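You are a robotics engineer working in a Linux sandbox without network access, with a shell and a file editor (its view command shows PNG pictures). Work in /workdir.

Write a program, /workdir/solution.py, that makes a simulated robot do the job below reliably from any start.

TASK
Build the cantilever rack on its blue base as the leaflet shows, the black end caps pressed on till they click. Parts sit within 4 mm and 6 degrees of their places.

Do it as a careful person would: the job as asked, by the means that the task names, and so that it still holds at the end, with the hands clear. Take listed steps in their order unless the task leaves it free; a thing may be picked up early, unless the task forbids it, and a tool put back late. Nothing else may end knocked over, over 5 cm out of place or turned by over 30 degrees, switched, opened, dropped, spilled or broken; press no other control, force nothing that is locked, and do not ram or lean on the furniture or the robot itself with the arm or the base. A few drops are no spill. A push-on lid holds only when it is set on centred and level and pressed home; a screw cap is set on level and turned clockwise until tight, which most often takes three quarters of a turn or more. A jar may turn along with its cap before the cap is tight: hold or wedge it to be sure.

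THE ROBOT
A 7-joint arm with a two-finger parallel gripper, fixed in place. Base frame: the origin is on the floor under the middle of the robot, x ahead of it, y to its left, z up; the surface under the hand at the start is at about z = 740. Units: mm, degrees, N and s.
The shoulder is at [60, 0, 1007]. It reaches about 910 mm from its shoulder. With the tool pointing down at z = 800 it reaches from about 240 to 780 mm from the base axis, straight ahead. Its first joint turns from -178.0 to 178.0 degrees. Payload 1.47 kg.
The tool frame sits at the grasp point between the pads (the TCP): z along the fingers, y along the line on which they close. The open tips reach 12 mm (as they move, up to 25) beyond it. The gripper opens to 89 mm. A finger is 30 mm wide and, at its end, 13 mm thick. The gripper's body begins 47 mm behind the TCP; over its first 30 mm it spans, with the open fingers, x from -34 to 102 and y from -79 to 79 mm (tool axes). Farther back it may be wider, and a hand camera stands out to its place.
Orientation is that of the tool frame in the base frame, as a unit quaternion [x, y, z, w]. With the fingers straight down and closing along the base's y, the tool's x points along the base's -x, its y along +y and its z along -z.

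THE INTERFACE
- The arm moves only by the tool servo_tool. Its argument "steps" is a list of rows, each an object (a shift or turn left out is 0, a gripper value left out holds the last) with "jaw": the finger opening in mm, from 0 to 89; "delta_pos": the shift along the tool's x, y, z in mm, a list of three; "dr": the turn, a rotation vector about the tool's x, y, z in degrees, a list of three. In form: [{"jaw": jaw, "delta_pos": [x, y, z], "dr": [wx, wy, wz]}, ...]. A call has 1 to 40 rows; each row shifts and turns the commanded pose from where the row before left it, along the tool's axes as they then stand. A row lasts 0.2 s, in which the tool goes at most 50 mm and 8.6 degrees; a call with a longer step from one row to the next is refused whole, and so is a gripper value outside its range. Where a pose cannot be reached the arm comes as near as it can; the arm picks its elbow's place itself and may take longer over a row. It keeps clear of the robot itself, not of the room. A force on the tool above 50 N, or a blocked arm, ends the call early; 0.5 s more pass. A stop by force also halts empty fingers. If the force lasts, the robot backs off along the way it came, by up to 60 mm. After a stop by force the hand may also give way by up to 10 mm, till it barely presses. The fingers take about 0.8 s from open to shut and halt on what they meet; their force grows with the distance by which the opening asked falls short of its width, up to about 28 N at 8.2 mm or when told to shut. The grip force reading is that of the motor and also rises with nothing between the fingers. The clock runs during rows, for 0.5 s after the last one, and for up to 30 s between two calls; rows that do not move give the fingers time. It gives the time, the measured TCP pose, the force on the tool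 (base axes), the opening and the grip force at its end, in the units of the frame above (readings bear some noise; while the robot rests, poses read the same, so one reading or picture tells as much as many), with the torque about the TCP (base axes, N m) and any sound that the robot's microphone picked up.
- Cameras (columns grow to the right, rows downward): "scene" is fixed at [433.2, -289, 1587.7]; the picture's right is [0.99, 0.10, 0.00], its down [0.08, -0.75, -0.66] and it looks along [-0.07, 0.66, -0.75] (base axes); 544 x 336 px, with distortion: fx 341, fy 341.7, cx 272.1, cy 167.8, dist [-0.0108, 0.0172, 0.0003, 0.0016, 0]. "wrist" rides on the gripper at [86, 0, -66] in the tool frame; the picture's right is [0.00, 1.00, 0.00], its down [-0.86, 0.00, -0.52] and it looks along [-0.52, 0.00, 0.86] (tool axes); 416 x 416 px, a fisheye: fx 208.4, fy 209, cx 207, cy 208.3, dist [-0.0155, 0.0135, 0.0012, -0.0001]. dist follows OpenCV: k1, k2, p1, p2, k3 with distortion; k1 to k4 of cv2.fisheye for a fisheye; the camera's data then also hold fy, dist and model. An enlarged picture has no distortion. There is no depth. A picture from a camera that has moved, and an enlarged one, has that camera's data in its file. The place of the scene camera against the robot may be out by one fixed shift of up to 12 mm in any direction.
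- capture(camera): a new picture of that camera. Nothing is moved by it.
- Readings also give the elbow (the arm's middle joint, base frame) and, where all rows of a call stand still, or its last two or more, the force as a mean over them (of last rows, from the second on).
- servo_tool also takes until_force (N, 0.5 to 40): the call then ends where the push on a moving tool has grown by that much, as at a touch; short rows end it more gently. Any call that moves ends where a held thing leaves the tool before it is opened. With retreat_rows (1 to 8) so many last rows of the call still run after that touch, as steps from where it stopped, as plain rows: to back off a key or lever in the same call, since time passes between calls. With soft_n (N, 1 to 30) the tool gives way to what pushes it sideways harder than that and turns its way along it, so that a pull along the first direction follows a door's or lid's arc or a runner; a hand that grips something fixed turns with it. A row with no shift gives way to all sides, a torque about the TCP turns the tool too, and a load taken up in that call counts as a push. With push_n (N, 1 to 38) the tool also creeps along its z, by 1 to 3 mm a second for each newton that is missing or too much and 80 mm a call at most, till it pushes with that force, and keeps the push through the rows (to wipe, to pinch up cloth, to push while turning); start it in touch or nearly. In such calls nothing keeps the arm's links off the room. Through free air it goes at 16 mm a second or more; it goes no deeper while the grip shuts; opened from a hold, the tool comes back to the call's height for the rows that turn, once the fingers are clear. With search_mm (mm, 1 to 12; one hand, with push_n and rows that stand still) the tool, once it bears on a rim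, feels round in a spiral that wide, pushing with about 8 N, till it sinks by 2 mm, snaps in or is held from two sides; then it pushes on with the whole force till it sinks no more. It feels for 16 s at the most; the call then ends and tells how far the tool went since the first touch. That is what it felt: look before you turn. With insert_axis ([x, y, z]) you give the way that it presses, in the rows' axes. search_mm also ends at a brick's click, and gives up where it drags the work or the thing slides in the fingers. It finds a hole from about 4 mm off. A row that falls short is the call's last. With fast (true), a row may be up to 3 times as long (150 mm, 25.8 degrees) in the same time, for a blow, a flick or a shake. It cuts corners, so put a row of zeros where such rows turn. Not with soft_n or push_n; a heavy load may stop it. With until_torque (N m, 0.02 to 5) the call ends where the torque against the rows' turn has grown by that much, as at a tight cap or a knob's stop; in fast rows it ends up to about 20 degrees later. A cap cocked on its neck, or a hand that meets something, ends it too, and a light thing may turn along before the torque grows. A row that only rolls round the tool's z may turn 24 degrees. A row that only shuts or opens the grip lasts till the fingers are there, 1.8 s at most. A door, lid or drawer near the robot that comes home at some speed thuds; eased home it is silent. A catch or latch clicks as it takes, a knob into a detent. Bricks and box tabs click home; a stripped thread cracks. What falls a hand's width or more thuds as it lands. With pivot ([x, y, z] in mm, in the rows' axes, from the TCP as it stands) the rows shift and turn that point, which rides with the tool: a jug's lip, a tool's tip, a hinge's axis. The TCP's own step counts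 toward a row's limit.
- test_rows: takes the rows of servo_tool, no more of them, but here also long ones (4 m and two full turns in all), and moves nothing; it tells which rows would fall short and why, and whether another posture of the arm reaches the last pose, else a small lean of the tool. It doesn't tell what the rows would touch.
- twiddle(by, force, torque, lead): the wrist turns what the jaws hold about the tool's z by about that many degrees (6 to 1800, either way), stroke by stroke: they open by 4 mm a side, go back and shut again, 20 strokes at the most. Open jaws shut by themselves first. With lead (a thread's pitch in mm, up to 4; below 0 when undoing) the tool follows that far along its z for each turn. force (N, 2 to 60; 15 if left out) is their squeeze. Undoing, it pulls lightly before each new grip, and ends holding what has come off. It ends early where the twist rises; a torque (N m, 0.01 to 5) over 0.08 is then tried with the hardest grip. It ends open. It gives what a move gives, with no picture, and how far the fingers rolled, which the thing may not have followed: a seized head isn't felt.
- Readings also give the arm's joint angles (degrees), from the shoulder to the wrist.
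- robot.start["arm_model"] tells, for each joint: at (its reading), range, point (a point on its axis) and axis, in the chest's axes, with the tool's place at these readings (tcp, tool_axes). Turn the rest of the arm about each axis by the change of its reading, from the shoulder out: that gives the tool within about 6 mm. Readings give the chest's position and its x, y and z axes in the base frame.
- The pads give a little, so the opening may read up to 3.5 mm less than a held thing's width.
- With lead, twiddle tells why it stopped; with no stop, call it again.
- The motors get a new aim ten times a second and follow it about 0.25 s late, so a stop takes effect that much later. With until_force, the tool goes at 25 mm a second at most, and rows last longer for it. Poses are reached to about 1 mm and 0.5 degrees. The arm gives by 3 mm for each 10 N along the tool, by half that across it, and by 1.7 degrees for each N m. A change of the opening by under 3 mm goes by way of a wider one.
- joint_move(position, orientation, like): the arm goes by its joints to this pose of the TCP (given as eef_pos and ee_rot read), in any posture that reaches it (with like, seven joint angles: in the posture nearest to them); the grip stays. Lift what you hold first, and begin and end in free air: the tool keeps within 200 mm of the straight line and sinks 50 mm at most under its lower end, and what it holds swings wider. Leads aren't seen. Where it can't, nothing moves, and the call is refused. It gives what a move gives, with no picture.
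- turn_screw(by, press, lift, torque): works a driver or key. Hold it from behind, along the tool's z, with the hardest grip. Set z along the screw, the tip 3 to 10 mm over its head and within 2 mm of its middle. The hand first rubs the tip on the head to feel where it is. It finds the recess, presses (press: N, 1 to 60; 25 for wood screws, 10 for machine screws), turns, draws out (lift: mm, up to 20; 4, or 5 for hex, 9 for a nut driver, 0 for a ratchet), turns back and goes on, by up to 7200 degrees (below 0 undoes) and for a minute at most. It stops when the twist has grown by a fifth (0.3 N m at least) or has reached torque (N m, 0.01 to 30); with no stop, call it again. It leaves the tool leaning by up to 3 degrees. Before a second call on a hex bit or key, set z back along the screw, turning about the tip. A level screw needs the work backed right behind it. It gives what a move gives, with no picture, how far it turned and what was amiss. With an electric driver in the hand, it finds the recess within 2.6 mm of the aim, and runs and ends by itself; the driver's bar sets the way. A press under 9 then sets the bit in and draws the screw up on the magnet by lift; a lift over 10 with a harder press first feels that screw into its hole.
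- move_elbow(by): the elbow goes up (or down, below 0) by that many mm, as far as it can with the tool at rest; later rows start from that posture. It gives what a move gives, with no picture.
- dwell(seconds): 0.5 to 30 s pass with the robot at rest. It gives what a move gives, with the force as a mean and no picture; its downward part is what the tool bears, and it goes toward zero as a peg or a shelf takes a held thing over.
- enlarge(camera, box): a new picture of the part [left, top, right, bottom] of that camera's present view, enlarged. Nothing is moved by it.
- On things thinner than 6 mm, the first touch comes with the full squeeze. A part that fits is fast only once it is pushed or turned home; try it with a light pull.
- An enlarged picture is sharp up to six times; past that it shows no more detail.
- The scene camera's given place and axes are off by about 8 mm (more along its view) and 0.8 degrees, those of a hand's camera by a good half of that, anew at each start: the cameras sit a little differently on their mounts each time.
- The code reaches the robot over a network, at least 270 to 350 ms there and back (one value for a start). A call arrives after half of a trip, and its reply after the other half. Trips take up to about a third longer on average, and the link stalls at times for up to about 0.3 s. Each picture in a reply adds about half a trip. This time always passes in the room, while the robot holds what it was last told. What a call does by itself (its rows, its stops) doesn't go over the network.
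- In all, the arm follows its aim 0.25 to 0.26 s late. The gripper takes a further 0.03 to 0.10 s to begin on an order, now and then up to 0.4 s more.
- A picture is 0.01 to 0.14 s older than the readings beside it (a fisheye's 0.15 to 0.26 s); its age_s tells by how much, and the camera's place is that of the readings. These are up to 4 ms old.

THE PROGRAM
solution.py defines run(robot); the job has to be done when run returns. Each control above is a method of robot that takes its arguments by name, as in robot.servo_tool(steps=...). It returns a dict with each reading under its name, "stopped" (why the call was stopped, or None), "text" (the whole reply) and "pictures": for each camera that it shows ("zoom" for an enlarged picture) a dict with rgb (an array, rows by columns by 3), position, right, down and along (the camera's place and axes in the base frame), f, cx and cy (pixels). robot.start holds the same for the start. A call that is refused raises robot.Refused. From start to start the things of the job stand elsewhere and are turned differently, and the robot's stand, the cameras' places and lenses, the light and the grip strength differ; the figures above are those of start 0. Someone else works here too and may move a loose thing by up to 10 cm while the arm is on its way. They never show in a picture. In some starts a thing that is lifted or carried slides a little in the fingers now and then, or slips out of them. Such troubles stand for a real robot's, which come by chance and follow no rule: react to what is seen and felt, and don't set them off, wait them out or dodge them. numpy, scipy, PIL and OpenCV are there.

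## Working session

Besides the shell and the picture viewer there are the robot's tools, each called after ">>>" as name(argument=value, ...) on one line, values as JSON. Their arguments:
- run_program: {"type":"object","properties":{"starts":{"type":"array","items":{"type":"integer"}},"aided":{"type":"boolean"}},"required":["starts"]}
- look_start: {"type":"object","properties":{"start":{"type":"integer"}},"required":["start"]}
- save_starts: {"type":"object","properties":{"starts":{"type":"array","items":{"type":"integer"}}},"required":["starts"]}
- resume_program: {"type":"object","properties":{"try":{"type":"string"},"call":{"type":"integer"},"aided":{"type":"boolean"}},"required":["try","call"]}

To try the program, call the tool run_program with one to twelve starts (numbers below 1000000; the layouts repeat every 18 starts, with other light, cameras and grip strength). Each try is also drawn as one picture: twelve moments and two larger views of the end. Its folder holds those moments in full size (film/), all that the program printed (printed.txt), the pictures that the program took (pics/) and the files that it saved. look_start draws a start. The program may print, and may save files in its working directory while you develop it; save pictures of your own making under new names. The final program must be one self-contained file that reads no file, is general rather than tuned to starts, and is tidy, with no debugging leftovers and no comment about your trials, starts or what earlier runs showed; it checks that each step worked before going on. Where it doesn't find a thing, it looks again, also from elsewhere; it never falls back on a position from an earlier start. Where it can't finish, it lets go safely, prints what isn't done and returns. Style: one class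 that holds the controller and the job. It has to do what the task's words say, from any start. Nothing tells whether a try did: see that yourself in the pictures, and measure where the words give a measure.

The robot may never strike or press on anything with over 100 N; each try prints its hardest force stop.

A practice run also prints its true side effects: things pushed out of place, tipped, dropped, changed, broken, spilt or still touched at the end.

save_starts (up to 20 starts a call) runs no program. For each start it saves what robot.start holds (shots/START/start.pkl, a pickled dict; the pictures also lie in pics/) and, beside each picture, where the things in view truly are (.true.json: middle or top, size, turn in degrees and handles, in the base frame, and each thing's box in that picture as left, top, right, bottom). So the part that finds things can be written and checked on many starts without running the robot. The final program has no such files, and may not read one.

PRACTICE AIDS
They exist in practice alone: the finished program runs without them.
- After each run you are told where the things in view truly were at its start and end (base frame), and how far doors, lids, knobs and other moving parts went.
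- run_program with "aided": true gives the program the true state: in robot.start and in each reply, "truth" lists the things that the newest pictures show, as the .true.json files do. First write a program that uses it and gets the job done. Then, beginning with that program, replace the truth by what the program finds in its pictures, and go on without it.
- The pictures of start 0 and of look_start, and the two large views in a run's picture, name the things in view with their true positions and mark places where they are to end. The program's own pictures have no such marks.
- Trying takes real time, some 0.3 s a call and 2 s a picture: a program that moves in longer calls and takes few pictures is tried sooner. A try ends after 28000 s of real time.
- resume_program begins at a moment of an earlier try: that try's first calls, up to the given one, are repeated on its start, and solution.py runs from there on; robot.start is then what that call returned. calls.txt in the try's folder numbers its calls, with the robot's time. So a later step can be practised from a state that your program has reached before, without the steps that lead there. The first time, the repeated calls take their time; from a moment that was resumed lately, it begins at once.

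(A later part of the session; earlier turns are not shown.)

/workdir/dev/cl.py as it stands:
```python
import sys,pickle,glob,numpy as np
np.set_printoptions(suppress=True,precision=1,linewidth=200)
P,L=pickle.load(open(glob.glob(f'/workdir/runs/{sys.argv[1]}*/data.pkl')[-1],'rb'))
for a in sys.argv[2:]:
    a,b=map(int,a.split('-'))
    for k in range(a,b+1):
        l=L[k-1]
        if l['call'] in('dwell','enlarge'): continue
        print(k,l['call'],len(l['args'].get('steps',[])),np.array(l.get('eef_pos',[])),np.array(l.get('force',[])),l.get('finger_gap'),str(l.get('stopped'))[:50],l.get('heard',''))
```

```bash
cd /workdir/dev; cat src/k_job.py
```

```text
    # ------------------------------------------------------------ keeping track

    def is_gone(self, thing, views, least):
        """Whether so many of these views show the spot of a thing well, and most of those show it bare."""
        area, right, _ = self.coverage(thing.kind, thing.pose, self.sights(views, thing.kind, thing.pose, thing)).T
        well = area > 0.1 * SHAPES[thing.kind].area.sum()
        return well.sum() >= least and (right < 0.3 * area)[well].mean() > 0.5

    def is_seated(self, thing, views):
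        """Whether these views show a part of the rack at its seat."""
        kind, seat = thing.kind, seat_of(thing.slot)
        sights = self.sights(views, kind, thing.pose, thing)
        pose, share = self.fit(kind, thing.pose, sights, (4, 3, 2), rack_play(kind))
        area, right, _ = self.coverage(kind, pose, sights).T
        off = difference(seat, pose)
        LOG('seated', kind, off, round(share, 2), right / (area + 1), TRUTH(kind, pose))
        return share > SEATED[kind] and (right > 0.5 * area + 20).any() and np.linalg.norm(off[:3]) < 3.5

    def unseat(self, thing):
        LOG('UNSEAT', thing.kind)
        thing.slot.part = thing.slot = None

    def examine(self, thing):
        """Look closely at a part of the rack that bears no other; loosen it or strike it off if it is out of place."""
        kind, seat = thing.kind, seat_of(thing.slot)
        if any(bearer is thing.slot for other in self.rack() for bearer, _ in other.slot.seats):
            return
        self.empty_hand()
        views = self.look_round(seat[:3, 3], SHAPES[kind].reach + 35, 3, distances=(240, 320, 400), leans=(35, 50, 65))
        sights = self.sights(views, kind, seat, thing)
        labels = self.unclaimed(views, SHAPES[kind].colours[0], thing)
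        fits = [self.appraise(kind, seat @ shift(z=rise), sights, labels, (4, 3, 2), thing)
                for rise in np.arange(0, DEPTHS[kind] + 4, 5)]
        best = max(fits, key=lambda fit: fit.score)
        off = difference(seat, best.pose)
        LOG('examine', kind, off, round(best.share, 2), best.sound, TRUTH(kind, best.pose))
        if best.sound and best.share > max(SEATED[kind], 0.5):
            if np.linalg.norm(off[:3]) > 3.7 or misfit(thing.slot, best.pose) > 7:
                thing.pose = best.pose
                self.unseat(thing)
        elif self.is_gone(thing, views, 2) if kind in SYMMETRIES else len(views) > 1 and best.share < 0.45:
            self.forget(thing)

    def inspect(self, things):
        """Look the rack over, find it anew if it has been moved, and examine those of these parts that look amiss."""
        base, rack = self.steps[0][0].part, self.rack()
        views = self.look_round(base.pose[:3, 3] + 110 * UP, 260, 3, distances=(440, 520), leans=(36, 48))
        labels = self.unclaimed(views, BLUE, base)
        best = None
        for poses in ([base.pose], None):
            if not (best and best.sound and best.share > 0.6):
                fits = [self.appraise('base', pose, self.sights(views, 'base', pose, *rack), labels, (12, 8, 5, 3, 2))
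                        for pose in poses or self.flat_poses(views, self.unclaimed(views, BLUE, *rack), 'base')]
                best = max(fits + [best] * bool(best), key=lambda fit: fit.score * fit.sound)
        LOG('inspect', difference(base.pose, best.pose), round(best.share, 2), best.sound, TRUTH('base', best.pose))
        change = np.linalg.norm(difference(base.pose, best.pose)) * best.sound
        if change > 1.5:
            self.move_in_rack(base, best.pose)
        if change > 6:
            self.doubt_near(base.pose @ SHAPES['base'].boxes, 10)
            for thing in self.loose():
                thing.judged = False
        for thing in things[::-1]:
            if thing is not base and not self.is_seated(thing, views):
                self.examine(thing)

    def missing(self):
        return [kind for kind in PARTS if len(self.all_of(kind)) < SHAPES[kind].count]

    def shortfall(self):
        return sum(SHAPES[kind].count - len(self.all_of(kind)) for kind in PARTS)

    def update(self, views):
        """Strike off what these views show to be gone, and find in them what is missing; gives the unclear spots."""
        self.things = [thing for thing in self.things
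                       if thing.slot or thing is self.held or thing.kind == 'leaflet' or not self.is_gone(thing, views, 2)]
        self.find_holders(views)
        for slot in self.open_slots():
            if slot.kind in self.missing():
                self.find_in_place(views, slot)
        unclear = [(kind, spot) for heights in (np.arange(6, 62, 7), np.arange(66, 280, 10))
                   for kind in self.missing() for spot in self.find(views, kind, heights)]
        self.find_holders(views)
        self.adopt()
        return unclear

    def find_in_place(self, views, slot):
        """A part that slipped out over its place may have dropped into it."""
        kind, seat = slot.kind, seat_of(slot)
        labels = self.unclaimed(views, SHAPES[kind].colours[0])
        fit = self.appraise(kind, seat, self.sights(views, kind, seat), labels, (4, 3, 2))
        if fit.sound and fit.share > 0.5:
            self.add(kind, fit.pose)

    def adopt(self):
        """Count as fitted the loose parts that are seen to sit in the open places. A cap has to be heard."""
        for slot in self.open_slots():
            for thing in self.loose(slot.kind):
                if slot.kind != 'cap' and not slot.part and misfit(slot, thing.pose) < 3.5:
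                    thing.slot, slot.part, thing.pose = slot, thing, seat_of(slot)

    def search(self, spot, reach=210):
        """Look round a spot where things may have changed, and find anew the loose part that was there."""
        views = self.look_round(np.r_[spot[:2], TABLE_Z + max(30, (spot[2] - TABLE_Z) / 2)], reach, 3,
                                distances=(300 + reach / 2, 380 + reach / 2))
        stale = [thing for thing in self.loose() if np.linalg.norm(thing.pose[:3, 3] - spot) < 5 and len(views) > 1]
        self.things = [thing for thing in self.things if thing not in stale]
        self.update(views)
        LOG('search', spot, self.missing())

    def look_everywhere(self):
        self.surveys += 1
        self.rejected = []
        self.take_stock(self.survey(self.overview(*azimuth(self.table.top[:3, 3]) + np.array([-22, 22])), True))
        self.unfound = self.shortfall()

    def overview(self, *headings):
        """Wide pictures from high up, in these directions."""
        return [view for heading in sorted(headings, key=lambda angle: abs(angle - self.joints[0]))
                for view in self.look(np.r_[SHOULDER[:2], TABLE_Z] + 540 * turn(z=heading)[:3, 0], 900,
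                                      distances=(620, 660), leans=(6, 14, 22))]

    def patches(self, wide, everywhere):
        """The middles of a few patches that cover the table where the wide views show things, or everywhere."""
        painted = np.isin(np.arange(CLAIMED + 1), (BLUE, GREEN, ORANGE, YELLOW, BLACK, WOOD))
        busy = self.likelihood(wide, self.unclaimed(wide, GREY), painted, *self.over_table([12]))[..., 0] > 0.3
        cells = self.table.cells
        usable = (self.table.inset > 22) & (radius(cells) < 860)
        for leaflet in self.all_of('leaflet'):
            usable &= box_distance(cells.reshape(-1, 3), leaflet.pose @ LEAFLET_BACK).min(1).reshape(usable.shape) > 25
        todo = np.float32(usable * (busy + 0.02 * everywhere))
        middles = []
        while len(middles) < 10 and todo.sum() > 3:
            i, j = np.unravel_index((cv2.GaussianBlur(todo, (0, 0), 85 / CELL) * usable).argmax(), todo.shape)
            covered = np.linalg.norm(cells - cells[i, j], axis=2) < 175
            if todo[covered].sum() < 3:
                break
            middles.append(cells[i, j])
            todo[covered] = 0
        return middles

    def survey(self, wide, everywhere):
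        """Picture the table patch by patch, from three sides each."""
        way = np.sign(azimuth(self.table.top[:3, 3]) - self.joints[0] + 0.01)
        return [view for middle in sorted(self.patches(wide, everywhere), key=lambda middle: way * azimuth(middle))
                for view in self.look_round(middle + 30 * UP, 215, 3, distances=(420, 480))]

    def take_stock(self, views):
        """Find what is missing in these views, and look more closely at the spots that they leave unclear."""
        visited = []
        for kind, spot in self.update(views):
            if kind in self.missing() and len(visited) < 5 and all(np.linalg.norm((spot - other)[:2]) > 70 for other in visited):
                visited.append(spot)
                self.search(spot, 150)
        LOG('stock', self.missing(), [(t.kind, t.pose[:3, 3].round(), TRUTH(t.kind, t.pose)) for t in self.all_of('cap')])

    def explore(self):
        """Find the table and all that stands on it, keeping above everything until that is done."""
        self.glide(shift(z=max(1120 - self.tool[2, 3], 10)) @ self.tool)
        wide = self.overview(azimuth(self.tool[:3, 3]))
        self.map_table(wide)
        wide += self.overview(*azimuth(self.table.top[:3, 3]) + np.array([-22, 22]))
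        self.map_table(wide)
        self.find_leaflet(wide)
        views, base = [], None
        while not base:
            if len(views) > 45:
                raise Stuck('the base is not in sight')
            views += self.survey(wide, bool(views))
            self.find_leaflet(wide + views)
            base = self.place_base(views)
        for roll in (90, -90):
            views += self.look(base.pose[:3, 3], 150, views[-1:], distances=(380, 460), rolls=(roll,))
        base.pose = self.calibrate(base.pose, views, (6, 4, 3, 2, 2))
        base.slot, self.steps[0][0].part = self.steps[0][0], base
        LOG('mount', difference(CAMERA, self.mount), TRUTH('base', base.pose))
        self.map_table(wide + views)
        self.take_stock(views)
        if self.shortfall():
            self.look_everywhere()
        self.reserved = np.zeros((0, 4, 4))

    # ------------------------------------------------------------ the job

    def open_slots(self):
        """The places of the leaflet's first unfinished step that are still empty."""
        return next(filter(None, ([slot for slot in step if not slot.part] for step in self.steps)), [])

    def plan_ahead(self, kind, sources, goals):
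        """A plan that will still be good when the rack has grown up to its last part of this kind."""
        slots = [slot for step in self.steps for slot in step]
        last = max(k for k, slot in enumerate(slots) if slot.kind == kind)
        reserved = self.reserved
        self.reserved = np.concatenate([reserved] + [seat_of(slot) @ SHAPES[slot.kind].boxes
                                                     for slot in slots[:last + 1] if not slot.part])
        move = self.plan(kind, sources, [], goals)
        self.reserved = reserved
        return move

    def is_cut_off(self, thing):
        """Whether a part would be hard to take once the rack has grown."""
        thing.judged = True
        things, stations = self.things, self.stations(thing.kind)
        self.things = [other for other in things if other is thing or other not in self.loose()]
        move = self.plan_ahead(thing.kind, self.sources(thing, False), stations)
        self.things = things
        return not move or move.cost > 20

    def blocker(self, boxes, planner):
        """The loose part near these boxes that has to go, along with any nearer ones, before there is a plan."""
        things = self.things
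        gaps = {other: clearance((other.pose @ SHAPES[other.kind].boxes)[None], boxes, 300)[0] - 100 * (other.kind == 'upright')
                for other in self.loose() if not other.stays and other not in self.errands}
        try:
            for other in sorted(gaps, key=gaps.get)[:5]:
                self.things = [thing for thing in self.things if thing is not other]
                if gaps[other] < 80 and planner():
                    return other
            return None
        finally:
            self.things = things

    def run_errand(self, thing):
        """Make a move towards having this part lie in the open: take it, or push it, or see to what blocks it."""
        for planner in (lambda: self.plan_aside(thing), lambda: self.plan_push(thing)):
            move = planner()
            SHOW(move)
            if move:
                return self.take(move)
            other = self.blocker(thing.pose @ SHAPES[thing.kind].boxes, planner)
            if other:
                return self.errands.append(other)
        thing.stays = True
        return self.errands.pop()

    def fetch(self, slots):
        """Make a move towards having a part for one of these places in the hand, and tell whether there was one."""
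        kind = slots[0].kind
        things = self.loose(kind)

        def planner():
            return self.plan_from(self.loose(kind), self.stations(kind), self.goals(slots))

        move = planner()
        SHOW(move)
        if move:
            self.take(move)
            return True
        errand = next((thing for thing in things if not thing.stays), None)
        if things and not errand:
            errand = self.blocker(np.concatenate([seat_of(slot) @ SHAPES[kind].boxes for slot in slots]), planner)
        if errand:
            self.errands.append(errand)
        elif self.surveys < 6:
            self.things = [thing for thing in self.things if thing not in self.loose()]
            self.look_everywhere()
        else:
            return False
        return True

    def advance(self):
        """Make the next move of the job, and tell whether there was one."""
        slots = self.open_slots()
        self.errands = [thing for thing in self.errands if thing in self.things]
        for thing in self.loose():
            if not (thing.judged or self.held or self.doubts or self.errands) and self.is_cut_off(thing):
                LOG('errand', thing.kind, thing.pose[:3, 3])
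                self.errands.append(thing)
        kind = slots[0].kind if slots else None
        self.unfound = min(self.unfound, self.shortfall())
        if self.held:
            wanted = self.held.kind == kind and self.held not in self.errands and not self.held.unsure
            move = wanted and self.plan(kind, [], self.stations(kind), self.goals(slots))
            SHOW(move)
            if not move:
                self.put_away()
            elif move.site.slot:
                self.fit_in(move)
            else:
                self.set_down(move)
        elif self.doubts:
            self.search(self.doubts.pop())
        elif self.shortfall() > self.unfound and self.surveys < 4:
            self.look_everywhere()
        elif not slots:
            self.inspect(self.rack())
            return bool(self.open_slots())
        elif self.errands:
            self.run_errand(self.errands[-1])
        else:
            return self.fetch(slots)
        return True

    def build(self):
        troubles = 0
        for _ in range(250):
            try:
                if troubles > 25 or not self.advance():
                    break
            except Stuck as trouble:
                LOG('STUCK', trouble)
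                troubles += 1
        LOG('END', [slot.kind for slot in self.open_slots()])

    def finish(self):
        """Set down what is still held, and take the hand up and away."""
        for step in (self.empty_hand, lambda: self.overview(self.joints[0])):
            try:
                step()
            except (Stuck, self.robot.Refused) as trouble:
                print(f'Trouble: {trouble}.')

    def run(self):
        try:
            self.explore()
            self.build()
        except (Stuck, self.robot.Refused) as trouble:
            print(f'Trouble: {trouble}.')
        self.finish()
        left = [slot.kind for step in self.steps[1:] for slot in step if not slot.part]
        print(f"Not done. Still to be fitted: {', '.join(left)}." if left else 'The rack is built.')


def run(robot):
    RackBuilder(robot).run()
```

```bash
cd /workdir/dev; cat src/j_act.py
```

```text
    # ------------------------------------------------------------ measuring

    def outline_of(self, thing, margin):
        """Points round a thing that a picture of it has to take in."""
        return (moved(thing.pose, SHAPES[thing.kind].edge[::5])[:, None] + margin * CORNERS).reshape(-1, 3)

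    def confirm(self, thing, views):
        """Fit a loose part anew to these close views, and tell whether each of them shows it there."""
        kind = thing.kind
        sights = self.sights(views, kind, thing.pose, thing)
        labels = self.unclaimed(views, SHAPES[kind].colours[0], thing)
        pose = self.appraise(kind, thing.pose, sights, labels, (6, 4), thing).pose
        best = self.best_variant(kind, pose, sights, labels, thing)
        pose = best.pose
        if kind in ('upright', 'pin') and abs(pose[2, 2]) > 0.995:
            pose = frame(position=pose[:3, 3]) @ turn(*np.degrees(np.cross(pose[:3, 2], UP * np.sign(pose[2, 2])))) @ frame(pose[:3, :3])
            pose = self.fit(kind, pose, sights, (2, 1.5), firmness((3, 3, 3, 0.01, 0.01, 5)))[0]
        if kind == 'pin':
            pose = pose @ turn(z=-difference(thing.pose, pose)[5])
        area, right, _ = self.coverage(kind, pose, sights, labels).T
        LOG('confirm', kind, difference(thing.pose, pose), round(best.share, 2), right / (area + 1), TRUTH(kind, pose))
        strict = 0.6 if any(np.linalg.norm(spot - pose[:3, 3]) < 8 for spot in self.rejected) else 1
        if best.share < (0.15 if kind == 'cap' else 0.45) * strict or (right < 0.55 * strict * area - 20).any():
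            self.rejected.append(thing.pose[:3, 3])
            return False
        thing.pose = pose
        return True

    def refine_near(self, spot, views, *without):
        """Correct the poses of what lies close to a spot, where these views show it well."""
        for thing in self.things:
            boxes = thing.pose @ SHAPES[thing.kind].boxes
            if thing not in without and not thing.slot and thing.kind != 'leaflet' and box_distance(spot[None], boxes).min() < 55:
                sights = self.sights(views, thing.kind, thing.pose, thing)
                holds = FLAT if thing.kind not in PARTS else firmness((1, 1, 1, 1, 1, 1))
                pose, share = self.fit(thing.kind, thing.pose, sights, (4, 3, 2), holds)
                if share > 0.6 and len(sights) > 1:
                    thing.pose = pose

    def measure_grip(self, beside=np.zeros((0, 3))):
        """Picture the held part and fit how it sits between the pads; gives the view, and whether it has slid."""
        kind, form = self.held.kind, SHAPES[self.held.kind]
        view = self.photograph(np.vstack([self.outline_of(self.held, 14), beside]))
        eye = view.tool @ self.mount
        votes = np.float32(VOTES[form.colours[0]])
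        votes[[OTHER, WOOD, BLACK]] = -0.2, -0.2, 1 if kind == 'cap' else -0.1
        votes = votes[view.label]
        votes[outline_mask(view, eye, view.hand[:-2], 0) & (view.label == BLACK)] = 0 if kind == 'cap' else -0.3
        maps = [*edge_maps(view), votes, np.float32(~outline_mask(view, eye, view.hand[-2:], 2))]

        def climb(slides, stages, price):
            for spread, count, tolerance in stages:
                children = np.repeat(slides, count, axis=0)
                slides = np.vstack([np.zeros(4), slides, self.random.normal(children, spread)])
                merits = grip_merits(form, view, inverse(self.mount) @ slid(self.firm_grip, slides), maps, tolerance)
                merits -= price * np.linalg.norm(slides * (1, 3, 1, 0.7), axis=1)
                slides = slides[np.argsort(-merits)[:20]]
            return slides[0], merits.max()

        def refine(grip):
            holds = firmness((0.4, 0.3, 0.4, 0.3, 0.3, 0.3), inverse(grip) @ PINCH)
            sights = self.sights([view], kind, view.tool @ grip, self.held)
            pose, share = self.fit(kind, view.tool @ grip, sights, (2, 1.5), holds)
            return inverse(view.tool) @ pose, share

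        _, firm = climb(np.zeros((1, 4)), [((0.6, 0.3, 0.6, 0.4), 100, 0.3)], 0.03)
        grip, share = refine(self.firm_grip)
        has_slid = False
        for spread in (6, 14):
            slide, merit = climb(np.outer((-35, -12, 0, 12, 35), (0, 0, 0, 1)),
                                 [((spread, 0, spread, 9), 70 * spread, 1.8), ((1.5, 0.2, 1.5, 1.5), 30, 0.9),
                                  ((0.7, 0.2, 0.7, 0.7), 30, 0.3), ((0.4, 0.2, 0.4, 0.4), 20, 0.3)], 0.05 / spread)
            if merit > firm + 0.13 and np.linalg.norm(slide) > 2.5:
                new_grip, new_share = refine(slid(self.firm_grip, slide[None])[0])
                LOG('shares', round(share, 2), round(new_share, 2))
                clearly = np.linalg.norm(slide) > 5 and new_share > max(share + 0.1, 0.4 if merit > firm + 0.3 else 0.55)
                has_slid = clearly or (kind != 'upright' and spread == 6 and new_share >= SHOWN[kind])
            if has_slid or share >= SHOWN[kind]:
                break
        if has_slid:
            self.firm_grip, grip, share = slid(self.firm_grip, slide[None])[0], new_grip, new_share
        self.grip = grip if share > 0.45 else self.firm_grip
        borne_out = merit > 0.5 and (has_slid or np.linalg.norm(slide) < 4)
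        self.held.unsure = share < SHOWN[kind] and firm < 0.6 and not borne_out
        self.carry_along()
        LOG('grip', kind, 'SLID' * int(has_slid), slide, '%.2f %.2f %.2f' % (firm, merit, share), TRUTH(kind, self.held.pose, view.tool))
        return view, has_slid

    def move_in_rack(self, thing, pose):
        """Give a part of the rack a new pose, and move along all that it bears."""
        slots = [slot for step in self.steps[1:] for slot in step if slot.part and slot.part is not thing]
        offsets = [inverse(seat_of(slot)) @ slot.part.pose for slot in slots]
        thing.pose = pose
        for slot, offset in zip(slots, offsets):
            slot.part.pose = seat_of(slot) @ offset

    def measure_bearers(self, slot, views):
        """Correct the poses of the parts that bear a place, and tell whether they are seen about where they were."""
        seen = False
        for thing in [bearer.part for bearer, _ in slot.seats]:
            sights = self.sights(views, thing.kind, thing.pose, thing)
            pose, share = self.fit(thing.kind, thing.pose, sights, (4, 3, 2, 1.5), rack_play(thing.kind))
            LOG('bearer', thing.kind, difference(thing.pose, pose), round(share, 2), TRUTH(thing.kind, pose))
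            if share > 0.4:
                self.move_in_rack(thing, pose)
                seen = True
        return seen

    # ------------------------------------------------------------ handling

    def opening(self, tool, width, *without):
        """The widest of a few openings at which the fingers have room at this pose."""
        gaps = np.minimum(width + np.array([24, 16, PLAY]), WIDE_OPEN)
        room = clearance(tool @ np.array([fingers(gap) for gap in gaps]), self.obstacles(*without), 5)
        return gaps[np.argmax(room >= min(room[-1], 4))]

    def trim(self, tool, point):
        """Bring the hand to this pose more closely than one move does, above all this point of its frame."""
        for left in (3, 2, 1, 0):
            error = (tool - self.tool)[:3] @ np.r_[point, 1]
            twist = difference(self.tool, tool)[3:]
            if (np.linalg.norm(error) < 1.2 - 0.15 * left and np.abs(twist).max() < 0.7 - 0.12 * left) or not left:
                break
            self.glide(shift(*0.75 * error) @ self.tool @ shift(*point) @ turn(*0.75 * twist) @ shift(*-point))
        LOG('trim', 3 - left, error, twist)

    def take(self, move):
        """Look at the part from two sides and pick it up; or only note where it is, if it isn't as it was."""
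        site, thing = move.site, move.site.thing
        before, tool = thing.pose, site.pose @ move.grasp
        thing.tries += 0.25
        self.set_jaw(self.opening(tool, move.width + site.askew, thing) if move.width > 0 else 0)
        views = self.look(before[:3, 3], SHAPES[thing.kind].reach + 20, [Record(tool=standoff(tool))],
                          distances=(230, 300, 380), leans=(28, 40), near=move.joints)
        if self.is_gone(thing, views, 1):
            return self.forget(thing)
        self.go(standoff(tool), move.joints)
        views.append(self.photograph(self.outline_of(thing, 15)))
        if not self.confirm(thing, views):
            return self.forget(thing)
        change = difference(before, thing.pose)
        site.pose = thing.pose @ inverse(before) @ site.pose
        tool = site.pose @ move.grasp
        self.refine_near(tool[:3, 3], views, thing)
        cramped = np.isinf(self.access([site], move.grasp[None], np.array([move.width]))[0][0])
        if np.linalg.norm(change[:3]) > 5 or np.linalg.norm(change[3:]) > 8 or (cramped and thing.tries % 1 < 0.5):
            return None
        return self.grasp(thing, tool, move) if move.width > 0 else self.push(thing, tool, site.way[1])

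    def push(self, thing, tool, stroke):
        """Set the shut fingertips behind a part and push it along the table."""
        self.pushes += 1
        if not self.glide(tool @ shift(z=-40), tool, until_force=6)['stopped']:
            self.glide(shift(*stroke) @ tool, pace=5, until_force=8)
        thing.pose = shift(*(self.tool - tool)[:2, 3]) @ thing.pose
        self.glide(shift(*-3 * unit(stroke)) @ self.tool, shift(*-3 * unit(stroke) + 60 * UP) @ self.tool, pace=15)
        self.forget(thing)

    def grasp(self, thing, tool, move):
        """Go in to a part, shut the fingers on it and lift it."""
        thing.tries += 1
        self.failed[thing.kind].append(inverse(thing.pose) @ tool)
        self.doubt_near(np.concatenate([thing.pose @ SHAPES[thing.kind].boxes, tool @ fingers(move.width + PLAY)]), 3, thing)
        try:
            self.glide(tool @ shift(z=-40), tool, until_force=8)
            if np.linalg.norm(difference(self.tool, tool)[:3]) > 5:
                raise Stuck(f'the fingers met something on their way to the {thing.kind}')
            self.trim(tool, np.zeros(3))
            miss = difference(self.tool, tool)
            gap = self.set_jaw(0)['finger_gap']
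            LOG('took', miss, gap, self.reading['gripper_force'])
            if gap < 3:
                self.rejected.append(thing.pose[:3, 3])
                self.forget(thing)
            if not -3.5 < gap - move.width < 2 + move.site.askew:
                raise Stuck(f'the fingers shut at {gap:.0f} mm on the {thing.kind}')
            self.held, self.width = thing, move.width
            self.grip = self.firm_grip = shift(miss[0], 0, miss[2]) @ turn(y=miss[4]) @ inverse(move.grasp)
            if self.glide(shift(z=30) @ self.tool, until_force=16)['stopped']:
                self.glide(tool, until_force=8)
                raise Stuck(f'the {thing.kind} is caught')
        except Stuck:
            self.let_go(move.width + move.site.askew, thing)
            raise
        thing.tries = 0
        self.glide(shift(z=30) @ self.tool, until_force=16)
        self.measure_grip()

    def let_go(self, width, thing):
        """Open the fingers, unless they are empty, and draw the hand back."""
        self.held = None
        if self.reading['finger_gap'] > 3:
            self.set_jaw(self.opening(self.tool, width, thing))
        self.glide(self.tool @ shift(z=-40), standoff(self.tool), pace=20)

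    def set_down(self, move):
        """Stand or lay the held part on the table."""
        thing, pose = self.held, move.site.pose
        self.go(shift(z=60) @ pose @ inverse(self.grip), move.joints)
        if self.measure_grip()[1]:
            return
        tool = pose @ inverse(self.grip)
        if not self.glide(shift(z=25) @ tool, pace=20, until_force=10)['stopped']:
            self.glide(shift(z=-5 - 25 * thing.unsure) @ tool, pace=3, until_force=3)
        LOG('down', difference(pose, thing.pose), self.reading['force'])
        thing.pose, thing.tries, thing.stays = shift(*(thing.pose - pose)[:2, 3]) @ pose, 0, True
        self.errands = [errand for errand in self.errands if errand is not thing]
        self.let_go(self.width, thing)
        if move.site.cost >= DROP or thing.unsure:
            self.forget(thing)

    def put_away(self):
        """Set the held part down in a way in which it rests well, or else as it is held."""
        kind, sites = self.held.kind, self.stations(self.held.kind) + self.drops(self.held)
        move = self.plan_ahead(kind, [], sites) or self.plan(kind, [], [], sites)
        if not move:
            raise Stuck(f'there is no room to set the {kind} down')
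        self.set_down(move)

    def empty_hand(self):
        for _ in range(5):
            if self.held:
                self.put_away()

    def fit_in(self, move):
        """Feed the held part into its place, or draw it back if it doesn't go home."""
        thing, slot = self.held, move.site.slot
        kind, same = thing.kind, inverse(seat_of(slot)) @ move.site.pose
        slot.misses += 1
        self.go(shift(*move.site.way[0]) @ move.site.pose @ inverse(self.grip), move.joints)
        view, has_slid = self.measure_grip(moved(move.site.pose, SHAPES[kind].corners))
        if has_slid or thing.unsure:
            slot.misses -= 1
            return
        if not self.measure_bearers(slot, [view]) and slot.misses % 2:
            self.inspect([bearer.part for bearer, _ in slot.seats])
            return
        seat = seat_of(slot) @ same
        tools = [shift(*offset) @ seat @ inverse(self.grip) for offset in way_in(kind, seat)]
        self.check(self.glide(*tools[:2], pace=12))
        self.trim(tools[1], moved(self.grip @ inverse(same), np.array([TIPS[kind]]))[0])
        if not self.feed(seat):
            thing.tries += 1
            self.glide(tools[1], pace=6, until_force=20)
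            self.glide(*tools[1::-1], pace=12)
            raise Stuck(f'the {kind} did not go home')
        thing.slot, slot.part, thing.pose = slot, thing, seat @ inverse(same)
        self.failed[kind].clear()
        self.let_go(self.width, thing)
        if 'pop' in self.heard.split('snap')[-1]:
            self.unseat(thing)
        elif not self.is_seated(thing, [self.photograph(self.outline_of(thing, 20))]):
            self.examine(thing)

    def feed(self, seat):
        """Push the held part from the mouth of its place to its seat, feeling for the way where it catches."""
        kind, down = self.held.kind, -seat[:3, 2]
        axis = (down @ self.tool[:3, :3]).tolist()

        def short():
            return moved(inverse(seat) @ self.held.pose - np.eye(4), SHAPES[kind].corners)[:, 2].max()

        self.heard = ''
        slack = 4.5 if kind == 'upright' else 2
        for force in (7, 12, 18):
            reply = self.glide(shift(*down * (short() + 11)) @ self.tool, pace=4, until_force=force)
            LOG('in', difference(seat, self.held.pose), self.reading['force'], str(reply['stopped'])[:18], self.heard)
            before = short()
            if before > slack and reply['stopped'] and 'snap' not in self.heard:
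                self.call('servo_tool', steps=[{}] * 3, push_n=12, search_mm=4 if before > DEPTHS[kind] - 6 else 2,
                          insert_axis=axis)
                LOG('felt', difference(seat, self.held.pose), self.reading['force'], str(self.reading['stopped'])[:70], self.heard)
            if kind == 'cap' and 'snap' in self.heard:
                return True
            if not reply['stopped'] or short() < -7:
                return False
            if kind != 'cap' and short() < slack:
                return True
            if short() > max(before - 3, 4.5):
                return kind == 'upright' and short() < 20
        return kind != 'cap' and short() < 3.5
```

```bash
cd /workdir/dev; cat rp.py top.py t25.py; python3 cl.py 023_start168 838-866 | cut -c1-220
```

```text
from dv import *
import os
class Run:
    def __init__(s,name):
        s.dir=glob.glob(f'/workdir/runs/{name}*')[-1]; s.P,s.L=pickle.load(open(s.dir+'/data.pkl','rb'))
    def at(s,call):
        f=[x for x in sorted(glob.glob(s.dir+'/snap/*.pkl')) if int(x[-8:-4])<=call][-1]
        b=RackBuilder(Fake()); b.__dict__.update(pickle.load(open(f,'rb'))); return b
    def views(s,b,a,c): return [b.make_view(p,p['gap']) for p in s.P if a<=p['call']<=c]
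    def rgb(s,call): return min(s.P,key=lambda p:abs(p['call']-call))['rgb']
    def truth(s,call): return next(l['truth'] for l in s.L[call-1::-1] if l.get('truth'))
def dbg(): rack.DEBUG=print
class Done(Exception): pass
class Replay:
    class Refused(Exception): pass
    def __init__(s,r,k,end): s.r=r; s.k=k; s.end=end; s.start=dict(pictures=dict(wrist=dict(f=208.4,cx=207,cy=208.3,rgb=np.zeros((416,416,3))))); s.truth=None
    def __getattr__(s,name):
        def f(**a):
            if s.k>=s.end: raise Done('end')
            l=s.r.L[s.k]; s.k+=1
            if l['call']!=name: raise Done('diverged at %d: %s for %s'%(s.k,name,l['call']))
            if 'refused' in l: raise s.Refused(l['refused'])
            s.truth=l.get('truth') or s.truth
            return dict(l,pictures={'zoom':next((p for p in s.r.P if p['call']==s.k),None)})
        return f
def truthfn(get):
    def truth(kind,pose,tool=None):
        c=[x for x in get() or [] if x['name'].endswith(kind)]
        if not c: return ''
        p=pose[:3,3]+(31*UP if kind=='base' else 0); t=min(c,key=lambda x:np.linalg.norm(x['centre']-p))
        e=(p-t['centre'])@(np.eye(3) if tool is None else tool[:3,:3])
        return 'T%s tilt %.0f/%.0f'%(e.round(1),np.degrees(np.arccos(np.clip(pose[2,2],-1,1))),t['tilt'])
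    return truth
def replay(r,call,end=None,cls=None):
    f=[x for x in sorted(glob.glob(r.dir+'/snap/*.pkl')) if int(x[-8:-4])<call][-1]
    b=(cls or RackBuilder)(Fake()); b.__dict__.update(pickle.load(open(f,'rb'))); R=b.robot=Replay(r,int(f[-8:-4]),end or call)
    rack.TRUTH=truthfn(lambda:R.truth); rack.LOG=lambda *a:print(R.k,*a)
    try:
        while True:
            try: b.advance()
            except Stuck as e: print('STUCK',e)
    except Done as e: print(e)
    return b
from gt import *
def endstate(L,cls=RackBuilder):
    b=cls(Fake()); b.__dict__.update(pickle.load(open(f'/tmp/end{L}.pkl','rb'))); return b
def top(b,centre=None,half=230,n=430,extra=()):
    k=b.open_slots(); k=k[0].kind if k else None; T=b.loose(k)
    c=centre if centre is not None else T[0].pose[:3,3] if T else b.things[0].pose[:3,3]
    im=np.full((n,n,3),235,np.uint8); sc=n/2/half
    pix=lambda p:np.int32(np.c_[n/2+(p[:,0]-c[0])*sc,n/2-(p[:,1]-c[1])*sc])
    cv2.polylines(im,[pix(moved(b.table.top,CORNERS[[0,2,6,4]]))],True,(0,0,0))
    for r in (300,500,700,800): cv2.circle(im,tuple(pix(SHOULDER[None])[0].tolist()),int(r*sc),(200,200,255))
    B,C=b.scenery(); B=np.concatenate([B,[POLE,COLUMN]]); C=np.r_[C,OTHER,OTHER]
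    for j in np.argsort(moved(B,CORNERS)[:,:,2].max(1)):
        h=cv2.convexHull(pix(moved(B[j],CORNERS))); cv2.fillConvexPoly(im,h,PAL[C[j]].tolist()); cv2.polylines(im,[h],True,(60,60,60))
    for t in T: cv2.circle(im,tuple(pix(t.pose[None,:3,3])[0].tolist()),int((SHAPES[t.kind].reach+5)*sc),(255,0,255)); print(t.kind,t.pose[:3,3].round(),t.pose[2,:3].round(2),'r',int(radius(t.pose[:3,3])))
    for bx in extra: cv2.polylines(im,[cv2.convexHull(pix(moved(bx,CORNERS)))],True,(255,0,0))
    return im
if __name__=='__main__':
    I=[]
    for L in sys.argv[1:]:
        print('L',L,end=' '); im=top(endstate(L)); cv2.putText(im,L,(5,20),0,.7,(0,0,0),2); I.append(im)
    I+=[0*I[0]]*(-len(I)%3)
    cv2.imwrite('/tmp/m.png',np.vstack([np.hstack(I[k:k+3]) for k in range(0,len(I),3)])[...,::-1])
from why import *
import t_plan
b=t_plan.tabled(60); t=min(b.all_of('pin'),key=lambda t:np.linalg.norm(t.pose[:2,3]-(626,612)))
acc=b.access; N=[]
def access(S,G,W):
    tools=np.array([s.pose for s in S])@G; obs=np.concatenate([b.obstacles(t),[GROUND]])
    gf=clearance(tools[:,None]@fingers(0),obs,6); gh=clearance(tools[:,None]@HAND,obs,16); J,c=postures(tools); ga=b.arm_space(J,20); r=acc(S,G,W)
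    N.append([len(S),(gf>1.2).sum(),(gh>2).sum(),np.isfinite(c).sum(),((gf>1.2)&(gh>2)).sum(),((gf>1.2)&(gh>2)&np.isfinite(c)).sum(),((gf>1.2)&(gh>2)&np.isfinite(c)&(ga>12)).sum(),np.isfinite(r[0]).sum()]); return r
b.access=access; print(len(b.reaching_turns(t)))
for k in range(6):
    N.clear(); t0=time.time(); m=b.plan_push(t); print(np.sum(N,0),m and (m.site.way[1],round(m.cost,1),(m.site.pose@m.grasp)[:3,2],moved(m.site.pose@m.grasp@fingers(0)[:2],CORNERS)[...,2].min().round(),m.joints.round()),round(time.time()-t0,1))
839 servo_tool 1 [ 277.3  365.6 1271.4] [ 0.9  0.4 -0.2] 0.0 None 
840 joint_move 0 [418.3 417.1 947.5] [ 0.7  0.5 -1.1] 0.0 None 
843 joint_move 0 [448.2 342.7 839.4] [ 0.5 -0.9  0.9] 0.0 None 
846 servo_tool 1 [448.4 342.2 839. ] [ 0.5  0.3 -0.7] 0.0 None 
847 joint_move 0 [ 546.1  304.9 1006.1] [ 0.5 -0.5  0.3] 0.0 None 
848 joint_move 0 [500.7 208.5 988.4] [-0.2 -0.2  0.2] 0.0 None 
851 joint_move 0 [528.9 317.1 937.1] [-0.5  0.3  0.5] 0.0 None 
852 joint_move 0 [472.4 341.  825.5] [ 0.  -0.1  0.7] 0.0 None 
855 servo_tool 4 [431.6 323.3 765.2] [ 0.3 -0.5 -0.9] 0.0 None 
856 servo_tool 8 [407.3 342.2 767.4] [-0.1  0.5 -0.4] 0.0 None 
857 servo_tool 7 [409.1 339.9 827.7] [ 1.5  0.9 -3. ] 0.0 None 
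858 joint_move 0 [ 506.   308.2 1058.4] [ 0.2 -0.3 -0.5] 0.0 None 
861 joint_move 0 [ 324.6  427.7 1084.1] [ 0.7 -0.1 -0.5] 0.0 None 
864 joint_move 0 [ 237.   457.  1051.6] [-1.3  1.2 -0.5] 0.0 None 
```

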